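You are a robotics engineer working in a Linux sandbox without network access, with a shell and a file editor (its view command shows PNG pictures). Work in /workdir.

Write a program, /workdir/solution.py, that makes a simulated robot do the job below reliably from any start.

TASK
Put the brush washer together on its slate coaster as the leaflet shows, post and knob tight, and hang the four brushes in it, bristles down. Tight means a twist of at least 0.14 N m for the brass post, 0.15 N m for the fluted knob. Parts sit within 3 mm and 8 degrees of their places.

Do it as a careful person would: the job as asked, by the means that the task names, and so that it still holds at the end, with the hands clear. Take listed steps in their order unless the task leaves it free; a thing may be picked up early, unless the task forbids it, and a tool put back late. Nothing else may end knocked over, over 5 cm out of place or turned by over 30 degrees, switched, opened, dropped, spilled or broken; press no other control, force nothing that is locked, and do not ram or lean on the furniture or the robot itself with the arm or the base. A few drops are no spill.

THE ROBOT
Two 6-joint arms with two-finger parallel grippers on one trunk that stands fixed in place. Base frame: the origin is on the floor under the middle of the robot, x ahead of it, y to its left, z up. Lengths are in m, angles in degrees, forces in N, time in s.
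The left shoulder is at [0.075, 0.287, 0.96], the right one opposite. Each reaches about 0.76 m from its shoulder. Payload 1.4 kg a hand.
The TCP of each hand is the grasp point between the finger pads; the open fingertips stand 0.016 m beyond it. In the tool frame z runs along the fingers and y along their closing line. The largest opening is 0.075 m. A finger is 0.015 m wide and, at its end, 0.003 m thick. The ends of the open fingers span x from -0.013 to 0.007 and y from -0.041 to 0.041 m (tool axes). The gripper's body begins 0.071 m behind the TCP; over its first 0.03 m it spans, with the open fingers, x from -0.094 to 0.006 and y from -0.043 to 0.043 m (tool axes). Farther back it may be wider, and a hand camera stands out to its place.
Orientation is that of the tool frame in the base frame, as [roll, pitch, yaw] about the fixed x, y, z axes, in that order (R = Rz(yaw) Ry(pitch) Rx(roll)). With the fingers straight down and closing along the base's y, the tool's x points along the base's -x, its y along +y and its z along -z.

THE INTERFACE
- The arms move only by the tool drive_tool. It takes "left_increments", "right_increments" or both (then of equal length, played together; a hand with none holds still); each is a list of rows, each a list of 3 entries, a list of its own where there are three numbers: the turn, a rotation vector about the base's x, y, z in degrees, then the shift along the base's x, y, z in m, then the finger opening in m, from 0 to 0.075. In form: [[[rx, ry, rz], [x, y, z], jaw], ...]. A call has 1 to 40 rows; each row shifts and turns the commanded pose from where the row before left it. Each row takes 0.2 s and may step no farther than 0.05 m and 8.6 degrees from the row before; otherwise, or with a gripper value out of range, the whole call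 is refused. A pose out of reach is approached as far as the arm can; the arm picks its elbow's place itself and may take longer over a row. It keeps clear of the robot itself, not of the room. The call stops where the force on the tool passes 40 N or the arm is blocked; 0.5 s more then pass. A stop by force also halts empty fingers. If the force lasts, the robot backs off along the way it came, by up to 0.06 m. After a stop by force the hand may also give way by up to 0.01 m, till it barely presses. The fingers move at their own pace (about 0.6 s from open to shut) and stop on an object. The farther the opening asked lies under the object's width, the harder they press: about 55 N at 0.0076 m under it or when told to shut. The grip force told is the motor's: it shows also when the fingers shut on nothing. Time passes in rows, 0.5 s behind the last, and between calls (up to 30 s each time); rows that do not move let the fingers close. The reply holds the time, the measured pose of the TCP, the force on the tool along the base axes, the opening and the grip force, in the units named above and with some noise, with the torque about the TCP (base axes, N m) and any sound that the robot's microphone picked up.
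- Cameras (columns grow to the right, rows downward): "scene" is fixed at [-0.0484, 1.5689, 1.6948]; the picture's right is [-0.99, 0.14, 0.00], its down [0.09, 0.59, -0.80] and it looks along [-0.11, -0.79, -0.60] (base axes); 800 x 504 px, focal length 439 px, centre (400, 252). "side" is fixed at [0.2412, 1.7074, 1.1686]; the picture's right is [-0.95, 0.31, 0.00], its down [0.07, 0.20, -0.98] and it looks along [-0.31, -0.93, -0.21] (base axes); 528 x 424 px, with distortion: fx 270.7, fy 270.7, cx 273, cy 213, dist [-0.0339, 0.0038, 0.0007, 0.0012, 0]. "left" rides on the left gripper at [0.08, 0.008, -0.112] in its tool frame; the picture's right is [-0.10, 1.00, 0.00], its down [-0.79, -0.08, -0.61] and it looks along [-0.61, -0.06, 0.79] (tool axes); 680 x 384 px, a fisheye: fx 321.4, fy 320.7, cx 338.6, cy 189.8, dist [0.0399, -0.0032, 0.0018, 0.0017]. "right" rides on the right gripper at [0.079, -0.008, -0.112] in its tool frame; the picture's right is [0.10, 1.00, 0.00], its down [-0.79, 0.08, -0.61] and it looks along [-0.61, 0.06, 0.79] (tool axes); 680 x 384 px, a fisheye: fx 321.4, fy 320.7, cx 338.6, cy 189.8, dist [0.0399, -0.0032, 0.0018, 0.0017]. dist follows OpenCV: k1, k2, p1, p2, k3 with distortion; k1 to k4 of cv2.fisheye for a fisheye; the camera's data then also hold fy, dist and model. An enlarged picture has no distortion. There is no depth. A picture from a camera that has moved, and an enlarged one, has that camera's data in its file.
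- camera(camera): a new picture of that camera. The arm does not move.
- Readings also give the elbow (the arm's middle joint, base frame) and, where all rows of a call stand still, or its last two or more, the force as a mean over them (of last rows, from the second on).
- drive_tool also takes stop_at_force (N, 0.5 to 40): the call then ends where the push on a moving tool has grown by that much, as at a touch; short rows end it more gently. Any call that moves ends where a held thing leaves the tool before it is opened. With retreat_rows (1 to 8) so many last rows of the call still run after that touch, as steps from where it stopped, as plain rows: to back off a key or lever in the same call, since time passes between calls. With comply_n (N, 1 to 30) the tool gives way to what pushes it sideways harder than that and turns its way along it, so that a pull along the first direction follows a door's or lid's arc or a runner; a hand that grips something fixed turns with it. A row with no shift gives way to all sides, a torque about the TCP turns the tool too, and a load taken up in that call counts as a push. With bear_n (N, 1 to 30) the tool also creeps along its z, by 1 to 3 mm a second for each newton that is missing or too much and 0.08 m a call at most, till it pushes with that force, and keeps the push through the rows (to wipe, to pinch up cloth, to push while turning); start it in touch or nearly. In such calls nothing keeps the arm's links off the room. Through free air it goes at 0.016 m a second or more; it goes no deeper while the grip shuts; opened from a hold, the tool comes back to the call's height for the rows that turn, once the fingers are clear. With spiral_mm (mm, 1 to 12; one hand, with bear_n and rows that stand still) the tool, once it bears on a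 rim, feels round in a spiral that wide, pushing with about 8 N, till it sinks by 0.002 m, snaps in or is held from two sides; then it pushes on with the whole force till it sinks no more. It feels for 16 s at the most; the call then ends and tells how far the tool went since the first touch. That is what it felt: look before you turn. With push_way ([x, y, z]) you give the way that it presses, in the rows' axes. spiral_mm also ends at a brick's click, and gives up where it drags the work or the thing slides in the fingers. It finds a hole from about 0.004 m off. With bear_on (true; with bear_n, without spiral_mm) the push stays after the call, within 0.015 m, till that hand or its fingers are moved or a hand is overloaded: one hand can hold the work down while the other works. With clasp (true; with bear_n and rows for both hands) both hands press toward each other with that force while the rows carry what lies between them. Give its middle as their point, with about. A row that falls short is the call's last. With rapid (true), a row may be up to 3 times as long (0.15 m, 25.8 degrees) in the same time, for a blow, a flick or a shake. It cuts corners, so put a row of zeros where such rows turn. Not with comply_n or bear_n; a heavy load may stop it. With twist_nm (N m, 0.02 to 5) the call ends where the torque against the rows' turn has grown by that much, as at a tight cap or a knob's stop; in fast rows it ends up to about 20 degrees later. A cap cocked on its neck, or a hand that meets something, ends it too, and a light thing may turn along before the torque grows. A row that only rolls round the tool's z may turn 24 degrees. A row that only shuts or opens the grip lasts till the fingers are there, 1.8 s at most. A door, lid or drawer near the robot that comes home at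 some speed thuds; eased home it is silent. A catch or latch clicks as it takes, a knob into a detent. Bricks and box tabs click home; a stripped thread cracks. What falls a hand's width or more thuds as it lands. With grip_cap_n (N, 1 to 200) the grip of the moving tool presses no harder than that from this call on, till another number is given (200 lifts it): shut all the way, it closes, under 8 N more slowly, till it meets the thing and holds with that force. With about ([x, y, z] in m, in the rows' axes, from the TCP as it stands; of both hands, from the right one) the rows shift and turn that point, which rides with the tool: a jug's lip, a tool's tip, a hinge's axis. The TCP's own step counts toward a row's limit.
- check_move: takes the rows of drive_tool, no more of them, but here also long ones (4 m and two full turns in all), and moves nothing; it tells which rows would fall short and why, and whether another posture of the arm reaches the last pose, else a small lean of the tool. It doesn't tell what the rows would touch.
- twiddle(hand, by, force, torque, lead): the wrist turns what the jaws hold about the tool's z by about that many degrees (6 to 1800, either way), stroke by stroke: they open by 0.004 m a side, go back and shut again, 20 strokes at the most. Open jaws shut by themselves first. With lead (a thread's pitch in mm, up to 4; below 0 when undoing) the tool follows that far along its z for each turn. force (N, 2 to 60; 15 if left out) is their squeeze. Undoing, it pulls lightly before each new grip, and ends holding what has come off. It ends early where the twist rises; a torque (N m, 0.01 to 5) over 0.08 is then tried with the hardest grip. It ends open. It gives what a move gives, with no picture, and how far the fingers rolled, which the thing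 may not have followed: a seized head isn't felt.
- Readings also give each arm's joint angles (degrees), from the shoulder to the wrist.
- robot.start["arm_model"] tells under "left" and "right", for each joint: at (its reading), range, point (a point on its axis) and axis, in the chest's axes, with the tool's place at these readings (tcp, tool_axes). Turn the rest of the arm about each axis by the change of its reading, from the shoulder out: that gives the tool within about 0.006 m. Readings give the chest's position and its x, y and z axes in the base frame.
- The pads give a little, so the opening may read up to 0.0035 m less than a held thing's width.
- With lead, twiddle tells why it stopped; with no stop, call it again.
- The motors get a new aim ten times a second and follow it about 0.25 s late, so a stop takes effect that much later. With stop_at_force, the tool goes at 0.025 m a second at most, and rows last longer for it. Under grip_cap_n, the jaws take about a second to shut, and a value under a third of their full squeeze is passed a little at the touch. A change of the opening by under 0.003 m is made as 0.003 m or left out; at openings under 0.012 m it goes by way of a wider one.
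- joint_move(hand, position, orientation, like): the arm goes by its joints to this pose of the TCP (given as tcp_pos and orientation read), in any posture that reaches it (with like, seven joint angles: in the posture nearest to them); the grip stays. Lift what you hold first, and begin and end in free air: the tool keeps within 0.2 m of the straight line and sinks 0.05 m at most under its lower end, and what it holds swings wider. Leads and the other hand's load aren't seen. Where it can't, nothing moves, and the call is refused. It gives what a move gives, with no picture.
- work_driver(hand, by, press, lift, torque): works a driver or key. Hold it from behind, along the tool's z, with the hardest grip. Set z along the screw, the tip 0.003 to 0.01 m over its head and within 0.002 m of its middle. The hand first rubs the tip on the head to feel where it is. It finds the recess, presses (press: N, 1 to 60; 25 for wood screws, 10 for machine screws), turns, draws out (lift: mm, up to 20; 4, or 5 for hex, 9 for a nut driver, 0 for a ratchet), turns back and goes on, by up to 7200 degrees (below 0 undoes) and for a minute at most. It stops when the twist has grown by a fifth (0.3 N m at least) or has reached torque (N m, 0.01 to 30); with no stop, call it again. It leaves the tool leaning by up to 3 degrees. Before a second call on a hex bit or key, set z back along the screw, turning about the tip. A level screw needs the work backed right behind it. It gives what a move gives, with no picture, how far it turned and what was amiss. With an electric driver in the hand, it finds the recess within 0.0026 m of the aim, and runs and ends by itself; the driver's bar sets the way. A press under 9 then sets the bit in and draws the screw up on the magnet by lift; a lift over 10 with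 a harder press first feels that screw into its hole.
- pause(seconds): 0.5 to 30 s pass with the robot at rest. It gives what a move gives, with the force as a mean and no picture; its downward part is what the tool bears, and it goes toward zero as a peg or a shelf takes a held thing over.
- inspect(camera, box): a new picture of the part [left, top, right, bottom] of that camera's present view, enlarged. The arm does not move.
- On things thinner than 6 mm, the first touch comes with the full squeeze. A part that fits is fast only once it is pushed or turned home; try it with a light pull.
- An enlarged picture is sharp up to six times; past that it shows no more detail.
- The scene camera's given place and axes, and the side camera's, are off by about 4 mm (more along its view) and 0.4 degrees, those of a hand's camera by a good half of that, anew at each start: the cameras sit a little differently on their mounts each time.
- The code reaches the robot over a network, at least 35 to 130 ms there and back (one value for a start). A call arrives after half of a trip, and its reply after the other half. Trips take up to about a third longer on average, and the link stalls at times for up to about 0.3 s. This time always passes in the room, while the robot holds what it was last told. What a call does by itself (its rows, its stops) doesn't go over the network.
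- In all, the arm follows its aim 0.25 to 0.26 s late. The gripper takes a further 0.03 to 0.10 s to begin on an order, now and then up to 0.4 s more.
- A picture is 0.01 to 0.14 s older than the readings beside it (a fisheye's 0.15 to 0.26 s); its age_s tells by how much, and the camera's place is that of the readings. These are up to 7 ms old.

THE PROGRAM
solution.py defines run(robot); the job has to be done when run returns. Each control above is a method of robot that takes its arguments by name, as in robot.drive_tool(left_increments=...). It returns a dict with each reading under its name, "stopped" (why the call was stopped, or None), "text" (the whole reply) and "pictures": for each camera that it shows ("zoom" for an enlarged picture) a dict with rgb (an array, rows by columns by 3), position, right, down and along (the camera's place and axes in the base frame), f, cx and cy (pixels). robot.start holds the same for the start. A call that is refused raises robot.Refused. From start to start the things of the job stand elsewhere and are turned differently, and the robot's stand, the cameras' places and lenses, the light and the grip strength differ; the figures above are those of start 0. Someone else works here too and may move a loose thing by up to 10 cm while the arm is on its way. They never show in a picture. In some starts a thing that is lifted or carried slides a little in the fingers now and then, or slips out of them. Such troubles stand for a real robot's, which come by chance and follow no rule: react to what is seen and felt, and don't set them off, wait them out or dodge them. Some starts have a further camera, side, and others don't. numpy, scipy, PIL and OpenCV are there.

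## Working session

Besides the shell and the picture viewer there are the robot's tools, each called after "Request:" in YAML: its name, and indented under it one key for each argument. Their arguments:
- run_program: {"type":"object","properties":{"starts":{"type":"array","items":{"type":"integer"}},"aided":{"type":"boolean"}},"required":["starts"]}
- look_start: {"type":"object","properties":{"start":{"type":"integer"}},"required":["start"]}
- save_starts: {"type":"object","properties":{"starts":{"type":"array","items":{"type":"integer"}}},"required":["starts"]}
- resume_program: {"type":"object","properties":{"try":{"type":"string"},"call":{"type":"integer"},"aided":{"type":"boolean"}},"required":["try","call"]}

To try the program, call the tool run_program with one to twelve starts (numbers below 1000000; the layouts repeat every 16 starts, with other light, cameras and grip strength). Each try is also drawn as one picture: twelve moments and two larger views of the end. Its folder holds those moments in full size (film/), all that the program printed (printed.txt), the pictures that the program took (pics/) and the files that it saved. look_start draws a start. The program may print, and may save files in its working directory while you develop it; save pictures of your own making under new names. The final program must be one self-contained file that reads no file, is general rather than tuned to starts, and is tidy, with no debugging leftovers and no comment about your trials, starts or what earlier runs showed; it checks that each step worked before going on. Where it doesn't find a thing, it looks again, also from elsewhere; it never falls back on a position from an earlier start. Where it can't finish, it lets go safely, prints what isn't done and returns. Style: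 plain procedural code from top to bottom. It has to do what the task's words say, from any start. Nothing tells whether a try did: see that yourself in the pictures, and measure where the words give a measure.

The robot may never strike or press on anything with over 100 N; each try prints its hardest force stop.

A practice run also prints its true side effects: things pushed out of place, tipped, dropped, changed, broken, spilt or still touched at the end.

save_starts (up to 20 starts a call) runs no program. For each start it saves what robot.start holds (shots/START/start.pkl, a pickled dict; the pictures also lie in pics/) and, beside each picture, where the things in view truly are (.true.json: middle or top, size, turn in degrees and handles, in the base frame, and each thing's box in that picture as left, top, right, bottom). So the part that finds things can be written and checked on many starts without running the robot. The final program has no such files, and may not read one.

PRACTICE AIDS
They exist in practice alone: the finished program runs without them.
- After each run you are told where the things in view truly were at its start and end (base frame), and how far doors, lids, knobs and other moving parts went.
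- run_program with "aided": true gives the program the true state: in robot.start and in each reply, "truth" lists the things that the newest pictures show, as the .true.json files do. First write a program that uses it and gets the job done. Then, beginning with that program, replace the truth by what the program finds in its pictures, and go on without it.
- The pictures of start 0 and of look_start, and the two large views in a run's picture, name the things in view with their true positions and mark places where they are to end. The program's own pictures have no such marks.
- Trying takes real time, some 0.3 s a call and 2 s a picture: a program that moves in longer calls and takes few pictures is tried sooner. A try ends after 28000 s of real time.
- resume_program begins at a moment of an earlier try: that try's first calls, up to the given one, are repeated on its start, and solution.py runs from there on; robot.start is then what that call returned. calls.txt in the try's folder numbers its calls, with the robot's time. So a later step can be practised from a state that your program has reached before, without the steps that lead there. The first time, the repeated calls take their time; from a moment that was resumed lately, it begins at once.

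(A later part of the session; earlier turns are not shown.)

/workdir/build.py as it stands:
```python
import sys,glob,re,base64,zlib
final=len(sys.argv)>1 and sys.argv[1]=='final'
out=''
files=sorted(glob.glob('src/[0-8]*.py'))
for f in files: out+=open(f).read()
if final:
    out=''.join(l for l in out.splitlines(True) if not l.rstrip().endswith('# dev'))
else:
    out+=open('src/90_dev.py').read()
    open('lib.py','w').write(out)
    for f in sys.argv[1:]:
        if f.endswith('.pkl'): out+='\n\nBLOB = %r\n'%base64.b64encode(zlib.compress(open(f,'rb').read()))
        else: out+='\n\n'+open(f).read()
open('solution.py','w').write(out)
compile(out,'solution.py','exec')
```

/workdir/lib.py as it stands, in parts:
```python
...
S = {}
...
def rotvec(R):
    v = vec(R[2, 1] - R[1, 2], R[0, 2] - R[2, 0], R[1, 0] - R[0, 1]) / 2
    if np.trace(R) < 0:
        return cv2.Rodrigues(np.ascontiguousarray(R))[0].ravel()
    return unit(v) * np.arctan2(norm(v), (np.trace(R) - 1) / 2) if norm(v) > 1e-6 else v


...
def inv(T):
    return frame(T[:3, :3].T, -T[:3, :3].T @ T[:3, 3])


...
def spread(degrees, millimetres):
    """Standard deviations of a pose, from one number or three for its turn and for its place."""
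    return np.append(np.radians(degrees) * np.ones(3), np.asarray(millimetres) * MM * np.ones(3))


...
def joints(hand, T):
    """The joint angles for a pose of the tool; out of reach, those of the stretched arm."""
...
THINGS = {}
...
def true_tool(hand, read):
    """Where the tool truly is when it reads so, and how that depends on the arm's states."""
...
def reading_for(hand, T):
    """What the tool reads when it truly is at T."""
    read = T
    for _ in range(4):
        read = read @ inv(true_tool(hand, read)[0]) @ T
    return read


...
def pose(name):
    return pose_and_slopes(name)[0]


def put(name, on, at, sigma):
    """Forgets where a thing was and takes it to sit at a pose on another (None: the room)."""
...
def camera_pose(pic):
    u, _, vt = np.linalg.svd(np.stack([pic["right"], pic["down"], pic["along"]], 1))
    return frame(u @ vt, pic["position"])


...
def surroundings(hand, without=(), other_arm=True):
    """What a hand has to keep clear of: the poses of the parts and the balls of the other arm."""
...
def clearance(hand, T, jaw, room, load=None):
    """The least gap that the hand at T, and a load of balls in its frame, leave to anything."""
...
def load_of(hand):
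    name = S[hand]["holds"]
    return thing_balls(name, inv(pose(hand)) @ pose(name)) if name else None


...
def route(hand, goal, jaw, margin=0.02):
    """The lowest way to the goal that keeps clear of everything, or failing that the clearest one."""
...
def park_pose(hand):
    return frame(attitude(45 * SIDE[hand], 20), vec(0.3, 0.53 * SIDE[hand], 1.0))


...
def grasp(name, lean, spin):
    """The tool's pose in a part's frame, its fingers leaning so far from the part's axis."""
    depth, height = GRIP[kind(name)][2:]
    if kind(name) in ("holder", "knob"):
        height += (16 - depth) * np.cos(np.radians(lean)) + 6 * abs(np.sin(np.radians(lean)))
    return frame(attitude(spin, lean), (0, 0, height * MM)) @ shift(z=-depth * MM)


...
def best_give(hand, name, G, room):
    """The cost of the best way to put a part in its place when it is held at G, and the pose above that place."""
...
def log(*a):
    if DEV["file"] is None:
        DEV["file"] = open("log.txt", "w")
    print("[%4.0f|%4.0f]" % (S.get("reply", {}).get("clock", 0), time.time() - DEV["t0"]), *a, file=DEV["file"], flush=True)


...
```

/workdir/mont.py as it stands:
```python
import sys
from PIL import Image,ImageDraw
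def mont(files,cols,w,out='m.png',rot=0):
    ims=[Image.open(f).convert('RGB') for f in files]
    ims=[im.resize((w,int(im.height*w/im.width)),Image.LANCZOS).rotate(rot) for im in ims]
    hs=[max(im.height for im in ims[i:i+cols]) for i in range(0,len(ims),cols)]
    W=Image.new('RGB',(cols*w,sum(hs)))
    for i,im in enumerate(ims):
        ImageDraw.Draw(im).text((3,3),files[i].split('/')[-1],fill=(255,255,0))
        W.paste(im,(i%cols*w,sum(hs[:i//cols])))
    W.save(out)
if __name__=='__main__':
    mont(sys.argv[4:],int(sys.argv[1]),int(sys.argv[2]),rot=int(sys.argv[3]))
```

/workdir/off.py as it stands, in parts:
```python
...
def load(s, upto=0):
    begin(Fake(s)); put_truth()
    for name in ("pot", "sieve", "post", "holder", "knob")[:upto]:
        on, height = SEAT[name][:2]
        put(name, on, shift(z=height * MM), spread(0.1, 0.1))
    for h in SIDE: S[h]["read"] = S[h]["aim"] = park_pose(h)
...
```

```bash
cd /workdir && for s in 1 9 10 12; do echo == $s; ./lg 020_start$s "zzz" 230 | tail -n 16; done; python3 mont.py 3 1500 0 runs/020_start0/fit018.jpg runs/020_start0/fit019.jpg runs/020_start0/fit020.jpg
```

```text
== 1
[ 261| 636] fit071 right x4.6 sur 1 knob 0.86/317 d3.3mm 0.4deg
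[ 261| 636] truth: knob [ 1. -0. 1.] z740 tilt 0/0 yaw -153.0
[ 262| 639] fit072 right x5.7 sur 4 knob 0.88/421 d3.1mm 0.2deg
[ 262| 639] truth: knob [ 1. -0. 1.] z740 tilt 0/0 yaw -153.0
[ 268| 643] gripped knob 0.025 [-0.29 -0.37 0.11 0.26 -1.63 1.59]
[ 269| 646] fit073 right x5.1 sur 2 knob 0.77/312 d3.3mm 0.4deg
[ 269| 646] truth: knob [-2. -2. -8.] z774 tilt 2/0 yaw -153.0
[ 278| 658] fit074 right x5.4 sur 0 knob 0.80/318 d0.0mm 0.2deg
[ 278| 658] truth: knob [33. 47. 58.] z847 tilt 1/9 yaw -121.0
[ 278| 659] fit075 right x2.7 sur 12 knob 0.83/228 d0.1mm 0.0deg | pot 0.13/354 d8.1mm 0.4deg | coaster 0.03/55 d8.0mm 0.5deg
[ 278| 660] fit076 right x2.7 sur 12 knob 0.83/228 d0.1mm 0.0deg | pot 0.13/356 d8.2mm 0.6deg
[ 278| 660] fit077 right x2.7 sur 0 knob 0.84/228 d0.1mm 0.0deg
[ 278| 660] truth: knob [27. 39. 48.] z857 tilt 1/8 yaw -121.0
[ 278| 662] fit078 right x2.7 sur 7 coaster 0.06/143 d7.4mm 0.6deg | pot 0.18/384 d7.3mm 0.6deg
[ 278| 662] fit079 right x2.7 sur 6 pot 0.19/394 d7.2mm 0.6deg
[ 278| 662] TROUBLE knob the knob and its place are not both in sight
== 9
[ 268| 631] fit063 left x2.9 sur 2 holder 0.89/887 d0.0mm 0.0deg | post 0.87/353 d0.7mm 0.1deg | pot 0.91/522 d0.8mm 0.2deg
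[ 268| 631] truth: holder [ 0. -0. -0.] z852 tilt 1/0 yaw -165.0 | post [-1. 0. 1.] z800 tilt 0/0 yaw -33.0 | pot [-1. 0. 0.] z756 tilt 0/0 yaw 165.0
[ 271| 638] fit064 left x3.6 sur 3 holder 0.86/1017 d1.1mm 0.7deg | post 0.79/320 d1.0mm 0.1deg | pot 0.91/516 d0.6mm 0.1deg
[ 271| 638] truth: holder [ 0. 0. -0.] z852 tilt 0/0 yaw -165.0 | post [-1. 0. 1.] z800 tilt 0/0 yaw -33.0 | pot [-1. 0. 0.] z756 tilt 0/0 yaw 165.0
[ 271| 638] placed holder True (0.000, (-0.000), 0.329)
[ 271| 638] CHECKPOINT holder clock 270.9
[ 271| 638] plan knob ((2.276), 'right', 40, (163.094)) ((2.276), 'right', 40, (163.094))
[ 276| 648] fit065 right x4.8 sur 1 knob 0.87/316 d4.2mm 0.1deg
[ 276| 648] truth: knob [ 1. -0. 1.] z740 tilt 0/0 yaw -134.0
[ 277| 650] fit066 right x5.6 sur 1 knob 0.86/419 d0.9mm 0.2deg
[ 277| 650] truth: knob [ 1. -0. 1.] z740 tilt 0/0 yaw -134.0
[ 283| 656] gripped knob 0.024 [-0.22 0.07 -0.03 3.13 0.55 0.2 ]
[ 284| 659] fit067 right x5.8 sur 0 knob 0.88/283 d1.4mm 0.5deg
[ 284| 659] truth: knob [3. 0. 1.] z771 tilt 0/1 yaw -134.0
[ 291| 666] TEXT right hand out of reach, approached as far as the arm can: row 4 (row 4: the arm is stretched; short by 0.012 m and 0.0 degrees)
[ 291| 666] TROUBLE knob a pose was out of reach of the right arm
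== 10
[ 250| 570] truth: holder [-0. 1. -0.] z740 tilt 0/0 yaw 174.0
[ 253| 573] gripped holder 0.021 [ 0.1 0.13 0.09 -1.02 -0.52 0.04]
[ 254| 576] fit053 left x2.9 sur 0 holder 0.93/857 d0.8mm 0.1deg
[ 254| 576] truth: holder [-0. 1. 1.] z772 tilt 1/1 yaw 174.0
[ 260| 588] fit054 left x3.0 sur 0 holder 0.94/876 d0.1mm 0.1deg
[ 260| 588] truth: holder [-1. -2. 0.] z904 tilt 0/0 yaw 120.0
[ 260| 591] fit055 left x2.8 sur 3 holder 0.94/851 d0.0mm 0.0deg | post 0.92/419 d1.4mm 0.2deg | pot 0.92/391 d1.3mm 0.1deg
[ 260| 591] truth: holder [-0. -1. -0.] z904 tilt 0/0 yaw 120.0 | post [-0. -0. 1.] z800 tilt 0/0 yaw -28.0 | pot [-0. -0. 0.] z756 tilt 0/0 yaw -4.0
[ 262| 594] step 45.0 [ 0.31 0.53 45.35] 0.6 lag [ 2.07 -2.19 0.68] [-0.9, 1.5, 0.3]
[ 263| 597] step 41.0 [ 0.58 0.32 38.07] 0.0 lag [ 1.32 -2.59 3.51] [9.0, -3.4, 1.7]
[ 263| 600] fit056 left x2.8 sur 9 holder 0.37/854 d0.5mm 0.1deg | post 0.84/371 d1.2mm 0.1deg | pot 0.94/419 d1.4mm 0.2deg
[ 263| 600] fit057 left x2.8 sur 3 post 0.84/375 d1.2mm 0.1deg | pot 0.94/420 d1.4mm 0.2deg
[ 263| 600] truth: post [-0. -0. 1.] z800 tilt 0/0 yaw -28.0 | pot [-0. -0. 0.] z756 tilt 0/0 yaw -4.0
[ 263| 602] fit058 left x3.0 sur 95 coaster 0.91/173 d1.0mm 0.1deg | pot 0.91/461 d1.0mm 0.1deg
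[ 263| 602] truth: coaster [-0. -1. 0.] z740 tilt 0/0 yaw 127.0 | pot [-0. -0. 0.] z756 tilt 0/0 yaw -4.0
[ 263| 602] TROUBLE holder the holder and its place are not both in sight
== 12
[ 129| 354] truth: post [ 0. -0. 1.] z810 tilt 0/0 yaw -165.0 | pot [-0. -0. 0.] z756 tilt 0/0 yaw -30.0 | coaster [ 0. -0. 0.] z740 tilt 0/0 yaw 94.0
[ 130| 356] step 13.0 [-0.92 -0.01 11.51] 0.3 lag [ 2.54 -3.17 9.72] [-3.6, 4.2, -4.0]
[ 130| 358] fit068 left x1.8 sur 7 post 0.92/383 d0.0mm 0.0deg | pot 0.92/665 d1.6mm 0.1deg | coaster 0.82/447 d1.6mm 0.1deg
[ 130| 358] truth: post [-0. 0. 1.] z810 tilt 0/0 yaw -165.0 | pot [-0. -0. 0.] z756 tilt 0/0 yaw -30.0 | coaster [ 0. -0. 0.] z740 tilt 0/0 yaw 94.0
[ 131| 360] step 13.0 [-0.01 0.14 14.09] 0.3 lag [ 1.97 -3.11 8.55] [-6.7, 5.1, -3.9]
[ 131| 364] fit069 left x1.8 sur 20 post 0.92/383 d0.0mm 0.0deg | pot 0.89/692 d3.2mm 0.3deg | coaster 0.83/447 d3.3mm 0.3deg
[ 131| 364] truth: post [-2. 2. -2.] z814 tilt 0/0 yaw -165.0 | pot [-0. -0. 0.] z756 tilt 0/0 yaw -30.0 | coaster [ 0. -0. 0.] z740 tilt 0/0 yaw 94.0
[ 132| 366] step 8.0 [-0.1 -0.21 12.07] 0.3 lag [ 1.89 -2.97 4.64] [2.5, -1.0, -0.7]
[ 133| 369] step 4.0 [0.85 0.87 8.86] 0.5 lag [ 1. -3.66 0.27] [2.6, -2.2, 5.0]
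[ 134| 371] step 4.0 [ 0.81 -0.95 8.92] 0.6 lag [ 0.84 -2.6 -4.58] [5.0, -3.1, 4.7]
[ 134| 373] fit070 left x1.8 sur 8 post 0.93/383 d0.0mm 0.1deg | pot 0.94/636 d2.4mm 0.3deg | coaster 0.87/368 d2.5mm 0.3deg
[ 134| 373] truth: post [-0. 0. 1.] z811 tilt 1/0 yaw -165.0 | pot [-0. -0. 0.] z756 tilt 0/0 yaw -30.0 | coaster [ 0. -0. 0.] z740 tilt 0/0 yaw 94.0
[ 135| 377] step 26.0 [-2.02 -0.06 17.62] 0.4 lag [ 2.12 -2.94 3.41] [-8.5, 8.2, -2.5]
[ 135| 379] fit071 left x2.5 sur 0 post 0.91/459 d0.1mm 0.1deg
[ 135| 379] truth: post [-1. 0. 0.] z817 tilt 0/1 yaw -165.0
[ 135| 379] TROUBLE post the post does not go in
```

View /workdir/m.png

```text
read_image /workdir/m.png failed: ret.returncode=1, ret.stderr=b'convert: the picture is 4500x1500 pixels; each side may be at most 4096\n'
```

```bash
cd /workdir && python3 mont.py 3 520 0 runs/020_start0/fit018.jpg runs/020_start0/fit019.jpg runs/020_start0/fit020.jpg runs/020_start1/fit073.jpg runs/020_start1/fit074.jpg runs/020_start1/fit075.jpg runs/020_start10/fit055.jpg runs/020_start10/fit056.jpg runs/020_start12/fit070.jpg
```

```text
(no output)
```

View /workdir/m.png

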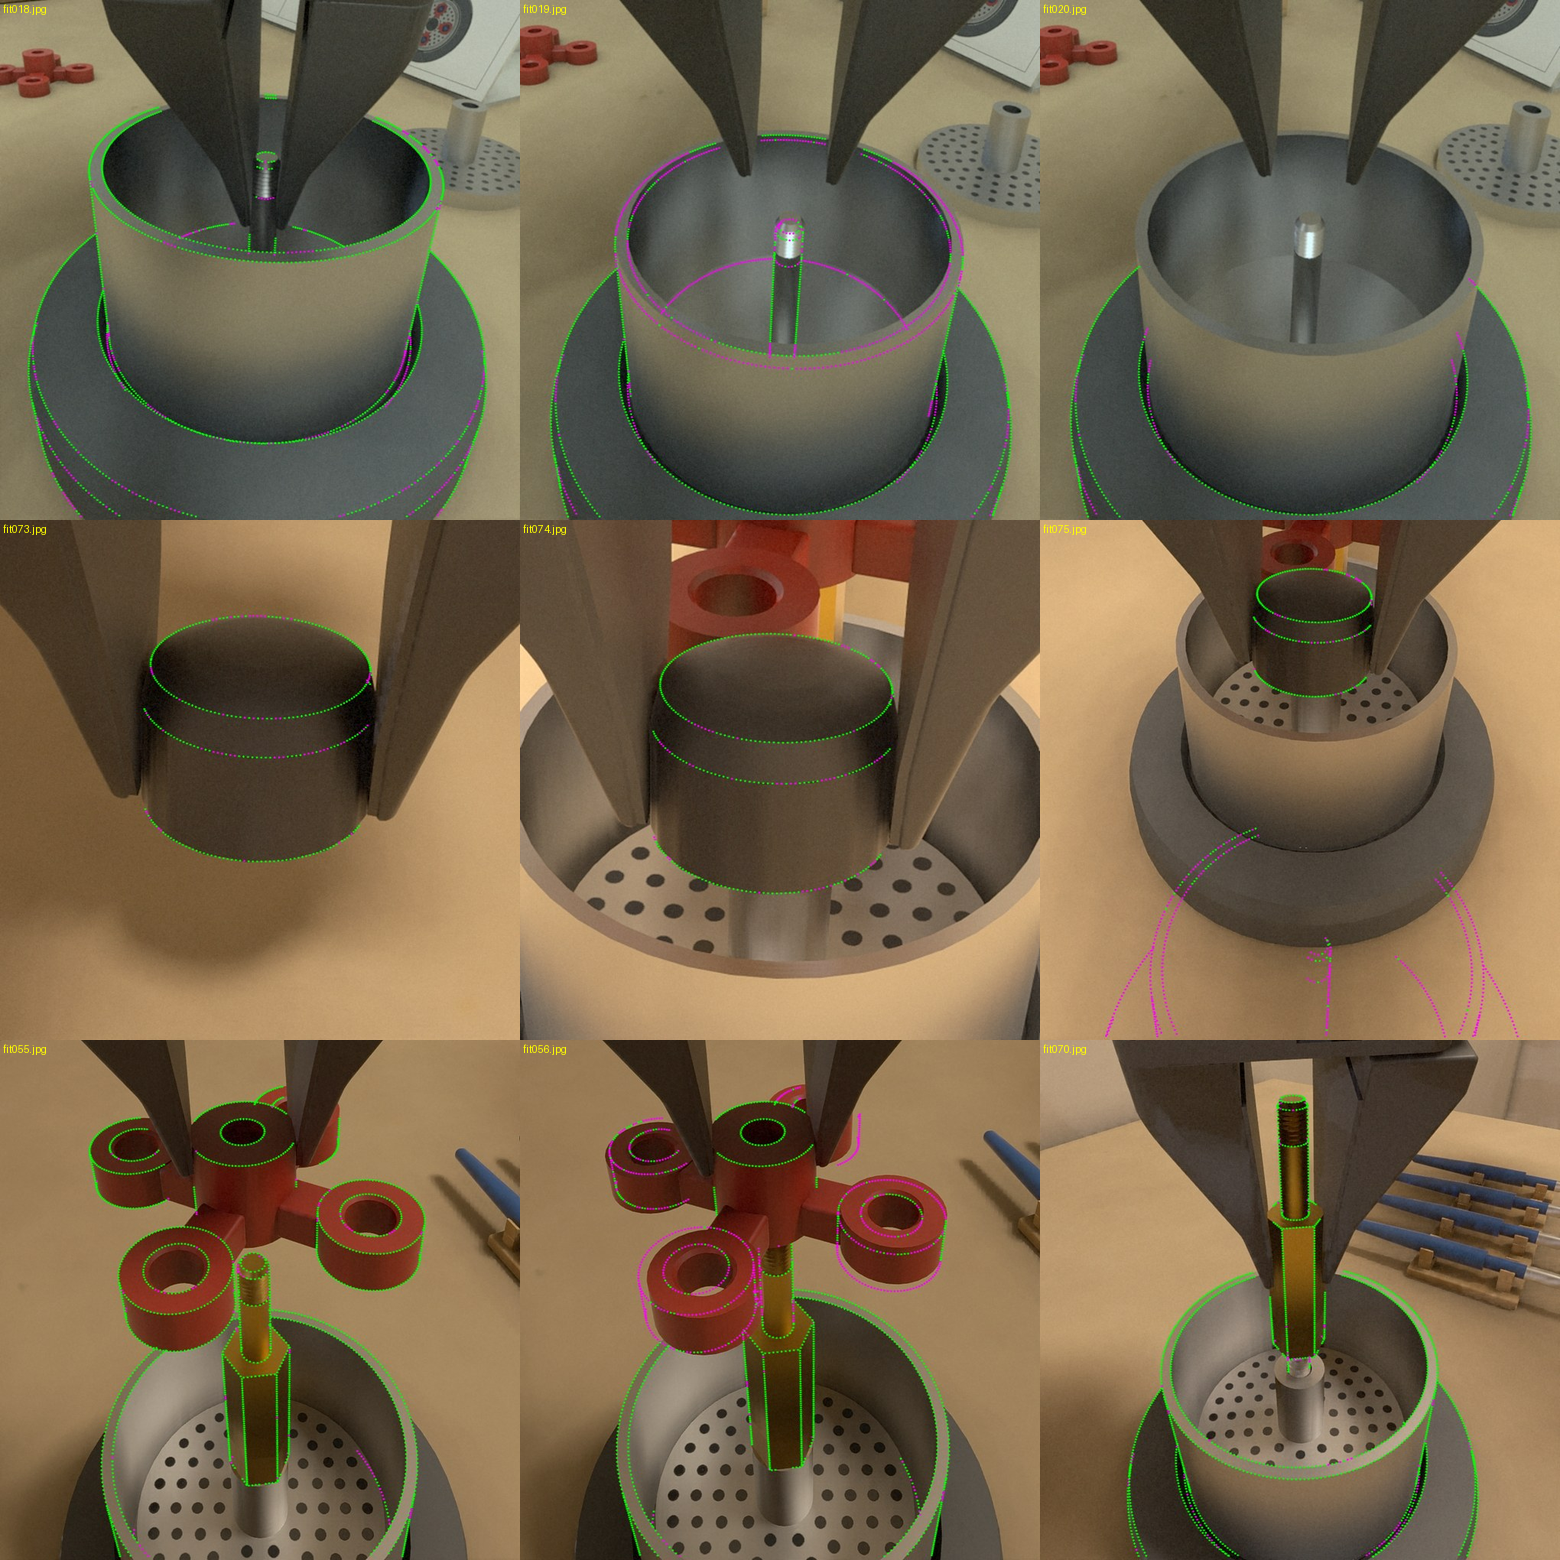

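```bash
cd /workdir && ls runs/020_start1 | grep -v fit | head -30; tail -n 12 runs/020_start1/calls.txt | cut -c1-400; ls runs/020_start1/pics | tail -n 16; ./lg 020_start1 | tail -n 8
```

```text
calls.txt
ck_holder.pkl
ck_post.pkl
ck_postdown.pkl
ck_posttight.pkl
ck_pot.pkl
ck_sieve.pkl
film
film.png
log.txt
pics
printed.txt
solution.py
225 266.3 s drive_tool
226 268.0 s drive_tool
227 269.4 s drive_tool
228 269.5 s inspect
229 274.0 s drive_tool
230 277.9 s drive_tool
231 278.0 s inspect
232 278.3 s inspect
233 278.9 s inspect
234 279.3 s camera
235 279.4 s camera
236 279.5 s camera
254_zoom.json
254_zoom.png
261_zoom.json
261_zoom.png
265_zoom.json
265_zoom.png
266_zoom.json
266_zoom.png
267_zoom.json
267_zoom.png
268_left.json
268_left.png
269_right.json
269_right.png
270_scene.json
270_scene.png
[ 251| 621] step 9.3 [-0.68 0.15 9.09] 0.3 lag [-1.7 -1.17 -2.04] [-0.6, 2.6, 0.5]
[ 252| 623] step -1.0 [ 0.22 0.07 -1.12] 0.2 lag [-1.97 -1.31 -1.93] [-0.2, -0.3, 2.0]
[ 253| 624] step -1.0 [ 0.07 0.07 -0.92] 0.2 lag [-1.97 -1.41 -2.01] [0.5, 0.4, 2.4]
[ 256| 630] placed holder True (0.001, (-0.000), 0.318)
[ 256| 630] CHECKPOINT holder clock 255.8
[ 256| 631] plan knob ((1.661), 'right', 25, (173.608)) ((1.661), 'right', 25, (173.608))
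[ 268| 643] gripped knob 0.025 [-0.29 -0.37 0.11 0.26 -1.63 1.59]
[ 278| 662] TROUBLE knob the knob and its place are not both in sight
```

View /workdir/runs/020_start1/film.png

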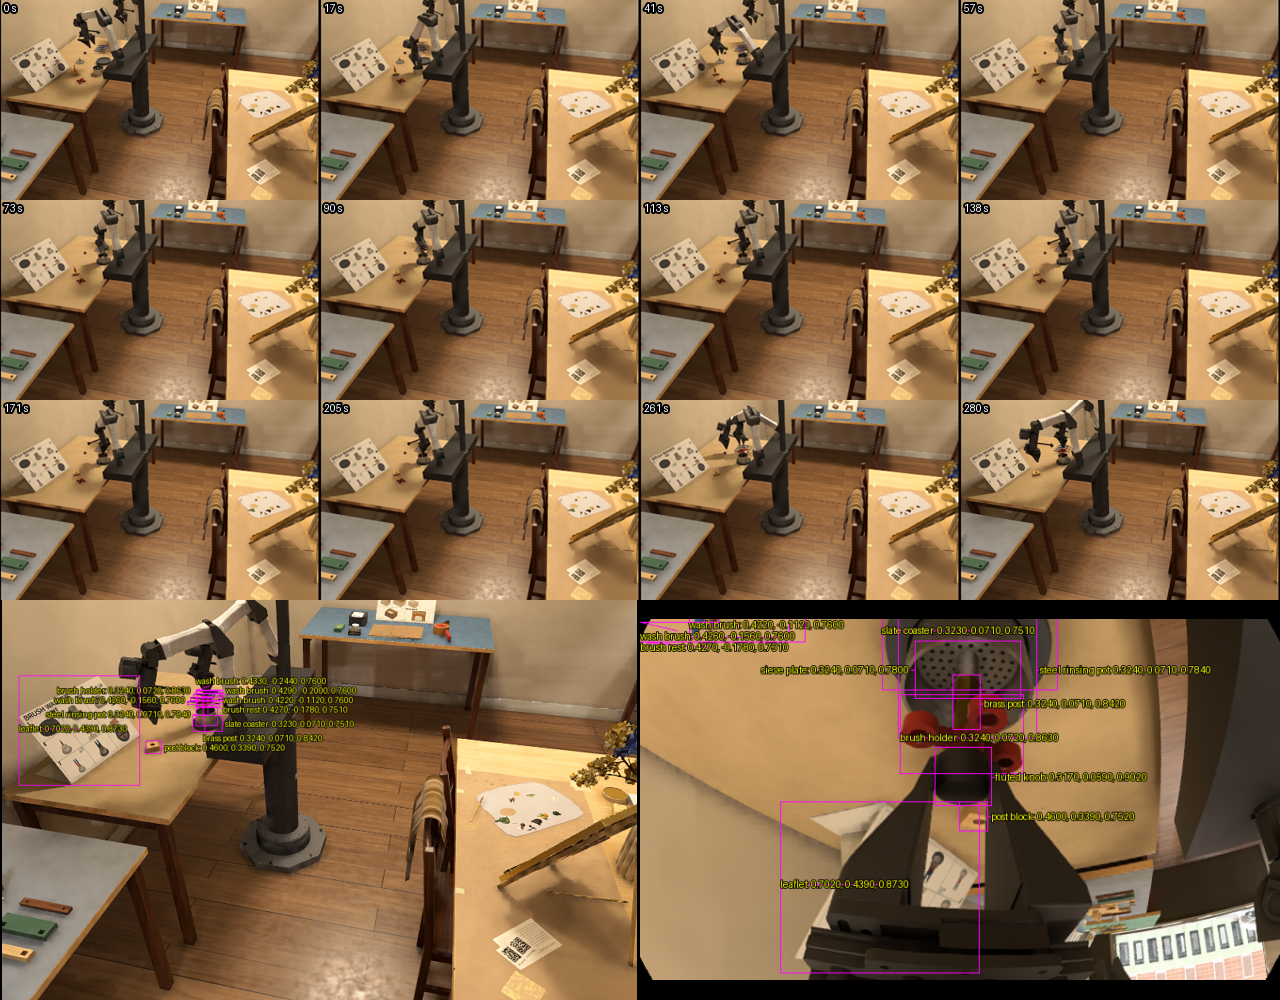

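```bash
cd /workdir && for f in 261_zoom 265_zoom 266_zoom 267_zoom 269_right; do python3 - <<E
import json
d=json.load(open('runs/020_start1/pics/$f.json'))
print('$f', {k:v for k,v in d.items() if k in ('position','along','age_s')})
E
done; python3 - <<'E'
import pickle,sys
sys.path.insert(0,'/workdir')
from lib import *
import lib
st,th,c=pickle.load(open('/workdir/runs/020_start1/ck_holder.pkl','rb'))
S.update(st);THINGS.update(th)
import json
for f in ('265_zoom','266_zoom','267_zoom','269_right'):
    d=json.load(open(f'/workdir/runs/020_start1/pics/{f}.json'))
    read=camera_pose(d)@inv(S['right']['mount'])
    T=true_tool('right',read)[0]
    print(read[:3,3]*1000, T[:3,3]*1000, joints('right',read), np.degrees(rotvec(T[:3,:3]@read[:3,:3].T)))
E
```

```text
261_zoom {'position': [0.4753, -0.1117, 0.8576], 'along': [0.7617, 0.356, -0.5415], 'age_s': 0.196}
265_zoom {'position': [0.2691, -0.0416, 0.9916], 'along': [0.4614, 0.7341, -0.4983], 'age_s': 0.2}
266_zoom {'position': [0.2681, -0.043, 0.9923], 'along': [0.4573, 0.7288, -0.5097], 'age_s': 0.205}
267_zoom {'position': [0.2677, -0.0439, 0.9926], 'along': [0.4558, 0.727, -0.5135], 'age_s': 0.214}
269_right {'position': [0.2676, -0.044, 0.9924], 'along': [0.4557, 0.7269, -0.5138], 'age_s': 0.223}
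[331.52  56.69 917.97] [321.51  64.96 924.72] [53.36 28.68 83.04 45.67 91.12 -2.25] [ 4.28 -0.57 -1.62]
[329.91  54.51 917.14] [319.93  62.84 923.7 ] [53.35 28.8  82.91 46.46 91.1  -2.25] [ 4.27 -0.59 -1.66]
[329.28  53.35 916.92] [319.31  61.7  923.42] [53.32 28.74 82.99 46.68 91.09 -2.29] [ 4.27 -0.59 -1.67]
[329.17  53.23 916.68] [319.2   61.58 923.18] [53.33 28.73 83.06 46.65 91.09 -2.29] [ 4.27 -0.59 -1.67]
```

```bash
cd /workdir && python3 - <<'E'
import glob,re
for f in sorted(glob.glob('runs/020_*/log.txt')):
    for l in open(f):
        if 'truth:' in l:
            for part in l.split('truth:')[1].split('|'):
                m=re.search(r'\[([^\]]*)\]',part)
                if m:
                    v=[float(x) for x in m[1].split()]
                    if max(map(abs,v))>6: print(f[5:16],l[:11],part.strip())
E
python3 mont.py 3 600 0 runs/020_start1/pics/267_zoom.png runs/020_start1/pics/268_left.png runs/020_start1/pics/269_right.png
```

```text
020_start1/ [ 269| 646] knob [-2. -2. -8.] z774 tilt 2/0 yaw -153.0
020_start1/ [ 278| 658] knob [33. 47. 58.] z847 tilt 1/9 yaw -121.0
020_start1/ [ 278| 660] knob [27. 39. 48.] z857 tilt 1/8 yaw -121.0
020_start3/ [ 576|1284] brush 1 [-1. -7. -1.] z873 tilt 1/3 yaw 6.0
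020_start3/ [ 580|1291] brush 1 [-0. -7. -2.] z849 tilt 1/4 yaw 5.0
020_start3/ [ 582|1296] brush 1 [ -1. -11.  -4.] z818 tilt 1/7 yaw -4.0
020_start3/ [ 584|1302] brush 1 [  2. -10.  -2.] z794 tilt 1/8 yaw -5.0
020_start3/ [ 585|1306] brush 1 [  2. -10.  -3.] z794 tilt 2/8 yaw -5.0
020_start3/ [ 588|1310] brush 1 [ -8. -17.   1.] z786 tilt 3/12 yaw -3.0
020_start3/ [ 624|1388] brush 2 [ 3. -8. -3.] z817 tilt 1/8 yaw -23.0
020_start3/ [ 626|1397] brush 2 [ 2. -8. -4.] z793 tilt 0/11 yaw -23.0
020_start3/ [ 627|1401] brush 2 [ 3. -7. -4.] z793 tilt 1/11 yaw -23.0
020_start6/ [  10|  19] brush 1 [-1.  2.  7.] z753 tilt 86/90 yaw -87.0
```

View /workdir/m.png

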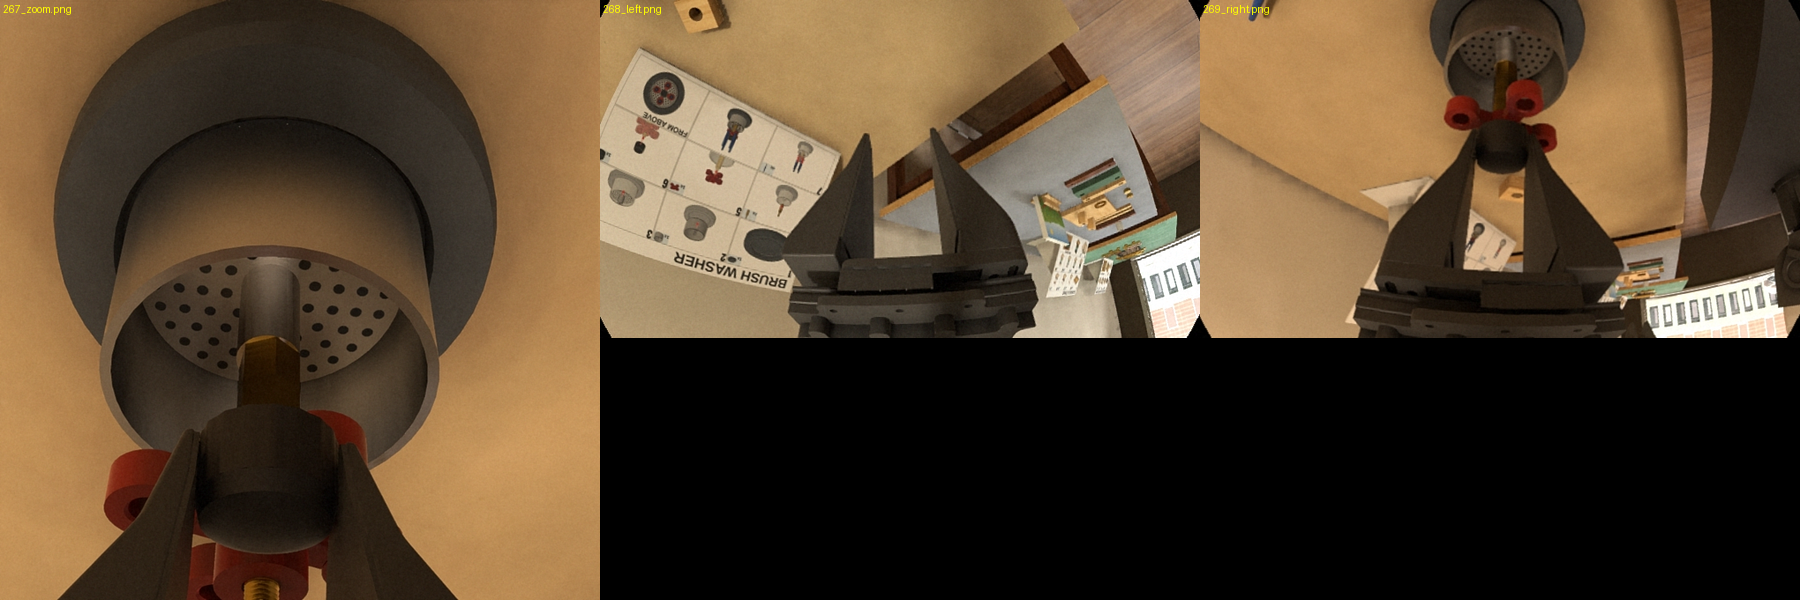

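```bash
cd /workdir && cat > dev/x3.py <<'E'
def run(robot):
    r = robot.start
    print(r["text"][:1500])
    for i in range(8):
        r = robot.camera(camera="right")
        print([t["centre"] + [t["tilt"]] for t in r["truth"] if "knob" in t["name"]], r.get("clock"), r["pictures"]["right"]["position"], r["pictures"]["right"].get("age_s"))
        if i in (2, 5):
            r = robot.pause(seconds=0.5)
            print({k: v for k, v in r.items() if k.startswith("right") or k == "clock"})
E
python3 build.py dev/x3.py
```

```text
(no output)
```

Request:
resume_program:
  try: "020_start1"
  call: 230
  aided: true

```text
start 1: the program ran to its end; ended at 281 s after 10 calls; force stops 0; side effects: bw knob is still touched; picture: runs/021_start1/film.png
truly, at the start (base frame, m): slate coaster middle [0.323, 0.071, 0.751], turned 25.0 degrees; steel rinsing pot middle [0.283, 0.27, 0.768], turned 178.0 degrees; sieve plate middle [0.54, 0.122, 0.76], turned 137.0 degrees; brush holder middle [0.369, 0.433, 0.751], turned -172.0 degrees; wash brush middle [0.422, -0.112, 0.76], turned -85.0 degrees; wash brush middle [0.426, -0.156, 0.76], turned -85.0 degrees; wash brush middle [0.429, -0.2, 0.76], turned -85.0 degrees; wash brush middle [0.433, -0.244, 0.76], turned -85.0 degrees; brass post middle [0.466, 0.339, 0.788], turned -52.0 degrees; fluted knob middle [0.579, -0.057, 0.749], turned -153.0 degrees; post block middle [0.466, 0.339, 0.752], turned -52.0 degrees; brush rest middle [0.427, -0.178, 0.751], turned 5.0 degrees
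truly, at the end (base frame, m): slate coaster middle [0.323, 0.071, 0.751], turned 25.0 degrees; steel rinsing pot middle [0.324, 0.071, 0.784], turned -32.0 degrees; sieve plate middle [0.324, 0.071, 0.78], turned -97.0 degrees; brush holder middle [0.324, 0.072, 0.863], turned 124.0 degrees; wash brush middle [0.422, -0.112, 0.76], turned -85.0 degrees; wash brush middle [0.426, -0.156, 0.76], turned -85.0 degrees; wash brush middle [0.429, -0.2, 0.76], turned -85.0 degrees; wash brush middle [0.433, -0.244, 0.76], turned -85.0 degrees; brass post middle [0.324, 0.071, 0.842], turned 17.0 degrees; fluted knob middle [0.325, 0.07, 0.917], turned -121.0 degrees; brush rest middle [0.427, -0.178, 0.751], turned 5.0 degrees; post block middle [0.46, 0.339, 0.752], turned -52.0 degrees; leaflet middle [0.702, 0.439, 0.873], turned -98.0 degrees
clock: 277.9
left_tcp_pos: [0.3002, 0.5324, 1.0011]
left_orientation: [178.1, 20.3, -133.7]
left_ft_force: [0.5, -0.6, -0.7]
left_mean force: [-0.04, -0.44, -0.94]
left_wrist_torque: [-0.02, -0.04, 0.01]
left_gripper_width: 0.0324
left_grasp_force: 0.1
left_joint angles: [-42.9, 4.6, 0.0, 95.0, 60.3, 93.0, 3.2]
left_elbow: [0.0901, 0.3281, 1.223]
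right_tcp_pos: [0.3317, 0.057, 0.9215]
right_orientation: [-178.0, 23.0, -124.2]
right_ft_force: [-5.4, -8.1, -2.2]
right_mean force: [-0.7, -1.29, -1.29]
right_wrist_torque: [0.07, -0.06, -0.04]
right_gripper_width: 0.0257
right_grasp_force: 52.0
right_joint angles: [53.3, 28.3, 0.0, 83.0, 45.7, 91.0, -2.2]
right_elbow: [0.1469, -0.1842, 1.1928]
right joints allow a turn about the tool's z of: [120.0, -120.0]
chest position: [0.0, 0.0001, 0.9601]
chest axes: [[1.0, 0.0, 0.0], [0.0, 1.0, 0.0], [0.0, 0.0, 1.0]]
[[0.292, 0.024, 0.859, 9]] None [ 0.27 -0.04  0.99] 0.213
[[0.292, 0.024, 0.86, 10]] None [ 0.27 -0.04  0.99] 0.214
[[0.293, 0.024, 0.862, 10]] None [ 0.27 -0.04  0.99] 0.194
{'clock': 279.2, 'right_tcp_pos': [0.3287, 0.0534, 0.9168], 'right_orientation': [-178.1, 21.5, -124.2], 'right_ft_force': [-5.5, -7.3, -2.7], 'right_mean force': [-5.0, -7.35, -3.04], 'right_wrist_torque': [0.04, -0.05, -0.04], 'right_gripper_width': 0.0257, 'right_grasp_force': 52.0, 'right_joint angles': [53.3, 28.7, 0.0, 83.1, 46.7, 91.0, -2.2], 'right_elbow': [0.1481, -0.1821, 1.1919]}
[[0.313, 0.053, 0.894, 3]] None [ 0.27 -0.04  0.99] 0.215
[[0.315, 0.055, 0.897, 3]] None [ 0.27 -0.04  0.99] 0.216
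[[0.316, 0.057, 0.9, 2]] None [ 0.27 -0.04  0.99] 0.219
{'clock': 280.5, 'right_tcp_pos': [0.3304, 0.0553, 0.9193], 'right_orientation': [-178.0, 22.0, -124.2], 'right_ft_force': [-5.5, -7.2, -2.7], 'right_mean force': [-5.11, -7.43, -2.48], 'right_wrist_torque': [0.08, -0.07, 0.0], 'right_gripper_width': 0.0257, 'right_grasp_force': 52.1, 'right_joint angles': [53.3, 28.7, 0.0, 82.6, 46.6, 91.0, -2.2], 'right_elbow': [0.1481, -0.1821, 1.1919]}
[[0.325, 0.07, 0.917, 1]] None [ 0.27 -0.04  0.99] 0.194
[[0.325, 0.07, 0.917, 1]] None [ 0.27 -0.04  0.99] 0.208
```

```bash
cd /workdir && cat > t.py <<'E'
import pickle,sys,json
from lib import *
import lib
lib.log=print
st,th,c=pickle.load(open('/workdir/runs/020_start1/ck_holder.pkl','rb'))
S.update(st);THINGS.update(th)
d=json.load(open('/workdir/runs/020_start1/pics/261_zoom.json'))
h='right'
S[h]['read']=S[h]['aim']=camera_pose(d)@inv(S[h]['mount'])
S[h]['width']=0.025
S['left']['read']=reading_for('left',park_pose('left'))
put('knob',h,inv(grasp('knob',25,0)),spread(1,1)); S[h]['holds']='knob'
aw,over=best_give(h,'knob',inv(pose('knob'))@pose(h),surroundings(h,['knob'],other_arm=False))
for T in route(h,over,0.025):
    print(T[:3,3]*1000,joints(h,reading_for(h,T)), clearance(h,T,0.025,surroundings(h),load_of(h)))
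E
python3 t.py; ls runs/020_start1/film; sed -n 215,230p runs/020_start1/calls.txt
```

```text
[575.58 -61.73 809.53] [25.23 80.86 13.76 65.81 93.13  1.76] 0.04958225647500447
[575.58 -61.72 832.92] [25.22 78.36 13.76 68.31 93.13  1.76] 0.07296850361999929
[573.89 -62.51 856.29] [25.21 75.86 13.76 70.82 93.13  1.75] 0.07768269538770864
[556.59 -41.35 865.46] [27.77 74.65 13.76 71.87 92.7   0.83] 0.07768269538770867
[537.64 -21.75 874.18] [30.33 73.44 13.76 72.93 92.27 -0.1 ] 0.07768269538770883
[517.19  -3.83 882.4 ] [32.89 64.17 30.35 65.47 91.85 -1.01] 0.07768269538770858
[495.42  12.28 890.06] [35.46 58.84 38.86 62.15 91.43 -1.93] 0.07768269538770875
[472.49  26.49 897.14] [38.02 54.26 45.82 59.63 91.01 -2.85] 0.07768269538770853
[448.6   38.74 903.58] [40.58 50.03 52.09 57.45 90.59 -3.77] 0.07768269538770892
[423.92  48.96 909.34] [43.14 45.98 57.96 55.49 90.16 -4.69] 0.06616814987462809
[398.66  57.11 914.4 ] [45.69 42.05 63.58 53.65 89.74 -5.62] 0.048181110116887
[372.99  63.17 918.71] [48.24 38.21 69.02 51.91 89.31 -6.56] 0.037585527669675454
[347.13  67.15 922.24] [50.78 34.43 74.34 50.24 88.88 -7.5 ] 0.020015872315480056
[321.25  69.05 924.98] [53.32 30.7  79.55 48.62 88.45 -8.44] 0.021924283060972383
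[321.25  69.05 924.98] [53.32 30.7  79.55 48.62 88.45 -8.44] 0.021924283060972383
00_0s.png
01_17s.png
02_41s.png
03_57s.png
04_73s.png
05_90s.png
06_113s.png
07_138s.png
08_171s.png
09_205s.png
10_261s.png
11_280s.png
215 254.6 s drive_tool
216 255.8 s drive_tool
217 255.8 s inspect
218 260.9 s drive_tool
219 261.0 s inspect
220 262.4 s drive_tool
221 262.5 s inspect
222 264.0 s drive_tool
223 264.8 s drive_tool
224 265.5 s drive_tool
225 266.3 s drive_tool
226 268.0 s drive_tool
227 269.4 s drive_tool
228 269.5 s inspect
229 274.0 s drive_tool
230 277.9 s drive_tool
```

```bash
cd /workdir && ./lg 020_start12 "truth:| fit" 150 | sed -n '/plan post/,$p'; echo; ./lg 020_start13 "zzz" 200 | sed -n '/plan brush 0/,$p'
```

```text
[ 86| 215] plan post ((0.605), 'left', 20, 90) ((0.605), 'left', 20, 90)
[ 98| 239] gripped post 0.015 [ 0.12 0.73 0.03 1.29 -0.53 0.53]
[ 106| 263] step 23.0 [-0.5 0.07 24.2 ] 0.1 lag [ 1.99 -2.28 2.07] [0.2, -0.6, -0.7]
[ 107| 265] step 19.0 [-0.09 -0.14 21.18] 0.1 lag [ 2.2 -2.2 -0.13] [-0.2, 0.4, -0.3]
[ 108| 269] step 16.0 [-1.66 0.27 13.5 ] 0.2 lag [ 2.64 -1.92 2.34] [0.1, 0.1, -0.7]
[ 109| 271] step 14.0 [-0.44 0.46 13.37] 0.2 lag [ 2.84 -2.59 2.94] [-3.4, 2.5, -1.0]
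[ 110| 276] step 8.0 [ 1.04 -0.04 10.95] 0.1 lag [ 2.19 -0.76 -0. ] [3.2, -2.9, 5.1]
[ 110| 278] step 4.0 [ 1.28 -0.99 10.78] 0.4 lag [ 1.72 0.57 -6.85] [6.0, -4.2, 6.7]
[ 111| 281] step 4.0 [ 1.77 0.71 10.48] 1.1 lag [ 0.12 0.45 -13.43] [3.9, -4.2, 7.5]
[ 112| 288] step 26.0 [-2.15 1.73 10.01] 0.7 lag [ 0.34 -1.25 1.93] [-10.1, 8.1, -3.0]
[ 114| 297] step 23.0 [-3.45 2.64 17.02] 1.2 lag [ 1.61 -3. 7.58] [-8.8, 7.2, -3.3]
[ 115| 299] step 19.0 [-0.87 0.22 17.85] 0.4 lag [ 2.11 -3.36 8.66] [3.9, -4.2, -1.6]
[ 116| 303] step 16.0 [-1.15 0.58 16.74] 0.6 lag [ 2.85 -3.27 8.02] [-0.4, 1.3, -1.8]
[ 116| 304] step 14.0 [ 0.74 -1.87 14.19] 0.4 lag [ 3.24 -1.59 7.97] [5.8, -4.4, 0.7]
[ 118| 310] step 13.0 [-1.56 0.15 12.26] 0.3 lag [ 3.55 -2.17 8.85] [10.1, -8.5, -0.5]
[ 119| 314] step 13.0 [-1.4 -0.39 12.07] 0.3 lag [ 3.86 -2.99 10.41] [0.9, -1.1, -3.4]
[ 120| 318] step 13.0 [ 0.58 -0.49 15.01] 0.6 lag [ 3.31 -1.95 8.44] [-1.0, 0.0, -3.0]
[ 121| 323] step 8.0 [ 0.74 -1.09 13.6 ] 0.6 lag [ 2.97 -0.35 2.95] [1.2, -2.0, -0.2]
[ 122| 324] step 4.0 [ 2.09 -0.28 10.73] 0.7 lag [ 1.67 0.65 -3.73] [-2.2, 1.4, 0.2]
[ 122| 326] step 4.0 [ 2.15 -0.53 10.42] 0.7 lag [ 0.5 1.92 -10.14] [0.2, 0.0, 2.8]
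[ 124| 332] step 26.0 [-5.28 0.62 11.69] 1.6 lag [ 3.25 -0.26 3.76] [-7.2, 5.3, -3.1]
[ 125| 339] step 23.0 [-3.39 1.24 16.19] 1.0 lag [ 4.46 -2. 10.18] [3.8, -3.9, -1.4]
[ 126| 340] step 19.0 [ 1. 1.1 19.66] 0.1 lag [ 3.17 -2.38 9.49] [2.0, -2.2, -1.7]
[ 127| 345] step 16.0 [-0.2 0.33 17.88] 0.3 lag [ 3.02 -2.22 7.89] [-0.3, -0.5, -1.1]
[ 128| 346] step 14.0 [ 0.63 -0.13 15.69] 0.3 lag [ 2.63 -1.82 6.22] [-7.7, 6.4, -1.4]
[ 129| 351] step 13.0 [-1.31 0.97 11.37] 0.3 lag [ 2.69 -2.97 7.9 ] [1.7, -2.1, -1.4]
[ 130| 356] step 13.0 [-0.92 -0.01 11.51] 0.3 lag [ 2.54 -3.17 9.72] [-3.6, 4.2, -4.0]
[ 131| 360] step 13.0 [-0.01 0.14 14.09] 0.3 lag [ 1.97 -3.11 8.55] [-6.7, 5.1, -3.9]
[ 132| 366] step 8.0 [-0.1 -0.21 12.07] 0.3 lag [ 1.89 -2.97 4.64] [2.5, -1.0, -0.7]
[ 133| 369] step 4.0 [0.85 0.87 8.86] 0.5 lag [ 1. -3.66 0.27] [2.6, -2.2, 5.0]
[ 134| 371] step 4.0 [ 0.81 -0.95 8.92] 0.6 lag [ 0.84 -2.6 -4.58] [5.0, -3.1, 4.7]
[ 135| 377] step 26.0 [-2.02 -0.06 17.62] 0.4 lag [ 2.12 -2.94 3.41] [-8.5, 8.2, -2.5]
[ 135| 379] TROUBLE post the post does not go in

[ 596|1301] plan brush 0 ((1.122), 'right', 85, (-0.000)) ((1.122), 'right', 85, (-0.000))
[ 600|1305] fit139 right x3.0 sur 5 brush 0 0.99/332 d1.7mm 0.7deg
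[ 600|1305] truth: brush 0 [-0. -0. -1.] z753 tilt 90/90 yaw -97.0
[ 601|1307] fit140 right x2.4 sur 2 brush 0 0.86/372 d1.5mm 0.2deg
[ 601|1307] truth: brush 0 [-0. -0. -1.] z753 tilt 90/90 yaw -97.0
[ 606|1311] gripped brush 0 0.010 [ 0.15 -0.15 0.02 -0.69 1.02 -0.18]
[ 607|1314] fit141 right x1.8 sur 3 brush 0 0.85/276 d6.8mm 2.9deg
[ 607|1314] truth: brush 0 [ 0. -1. -3.] z789 tilt 88/91 yaw -96.0
[ 614|1322] fit142 right x1.8 sur 2 brush 0 0.89/273 d2.3mm 0.9deg
[ 614|1322] truth: brush 0 [ 3. 1. -1.] z886 tilt 1/4 yaw -73.0
[ 619|1329] fit143 left x2.4 sur 25 brush 0 0.35/232 d5.0mm 1.1deg | holder 0.89/363 d1.8mm 0.3deg | pot 0.99/158 d1.9mm 0.3deg
[ 619|1329] fit144 left x2.4 sur 8 holder 0.88/363 d1.8mm 0.3deg | pot 0.97/158 d1.9mm 0.3deg
[ 619|1329] truth: holder [ 2. 0. -0.] z852 tilt 1/0 yaw 97.0 | pot [1. 0. 0.] z756 tilt 0/0 yaw -33.0
[ 619|1330] fit145 left x3.9 sur 36 coaster 0.93/266 d1.1mm 0.1deg | pot 0.97/504 d0.8mm 0.2deg
[ 619|1330] truth: coaster [1. 1. 1.] z740 tilt 0/0 yaw -69.0 | pot [1. 0. 0.] z756 tilt 0/0 yaw -33.0
[ 619|1330] TROUBLE brush 0 the brush 0 and its place are not both in sight
```

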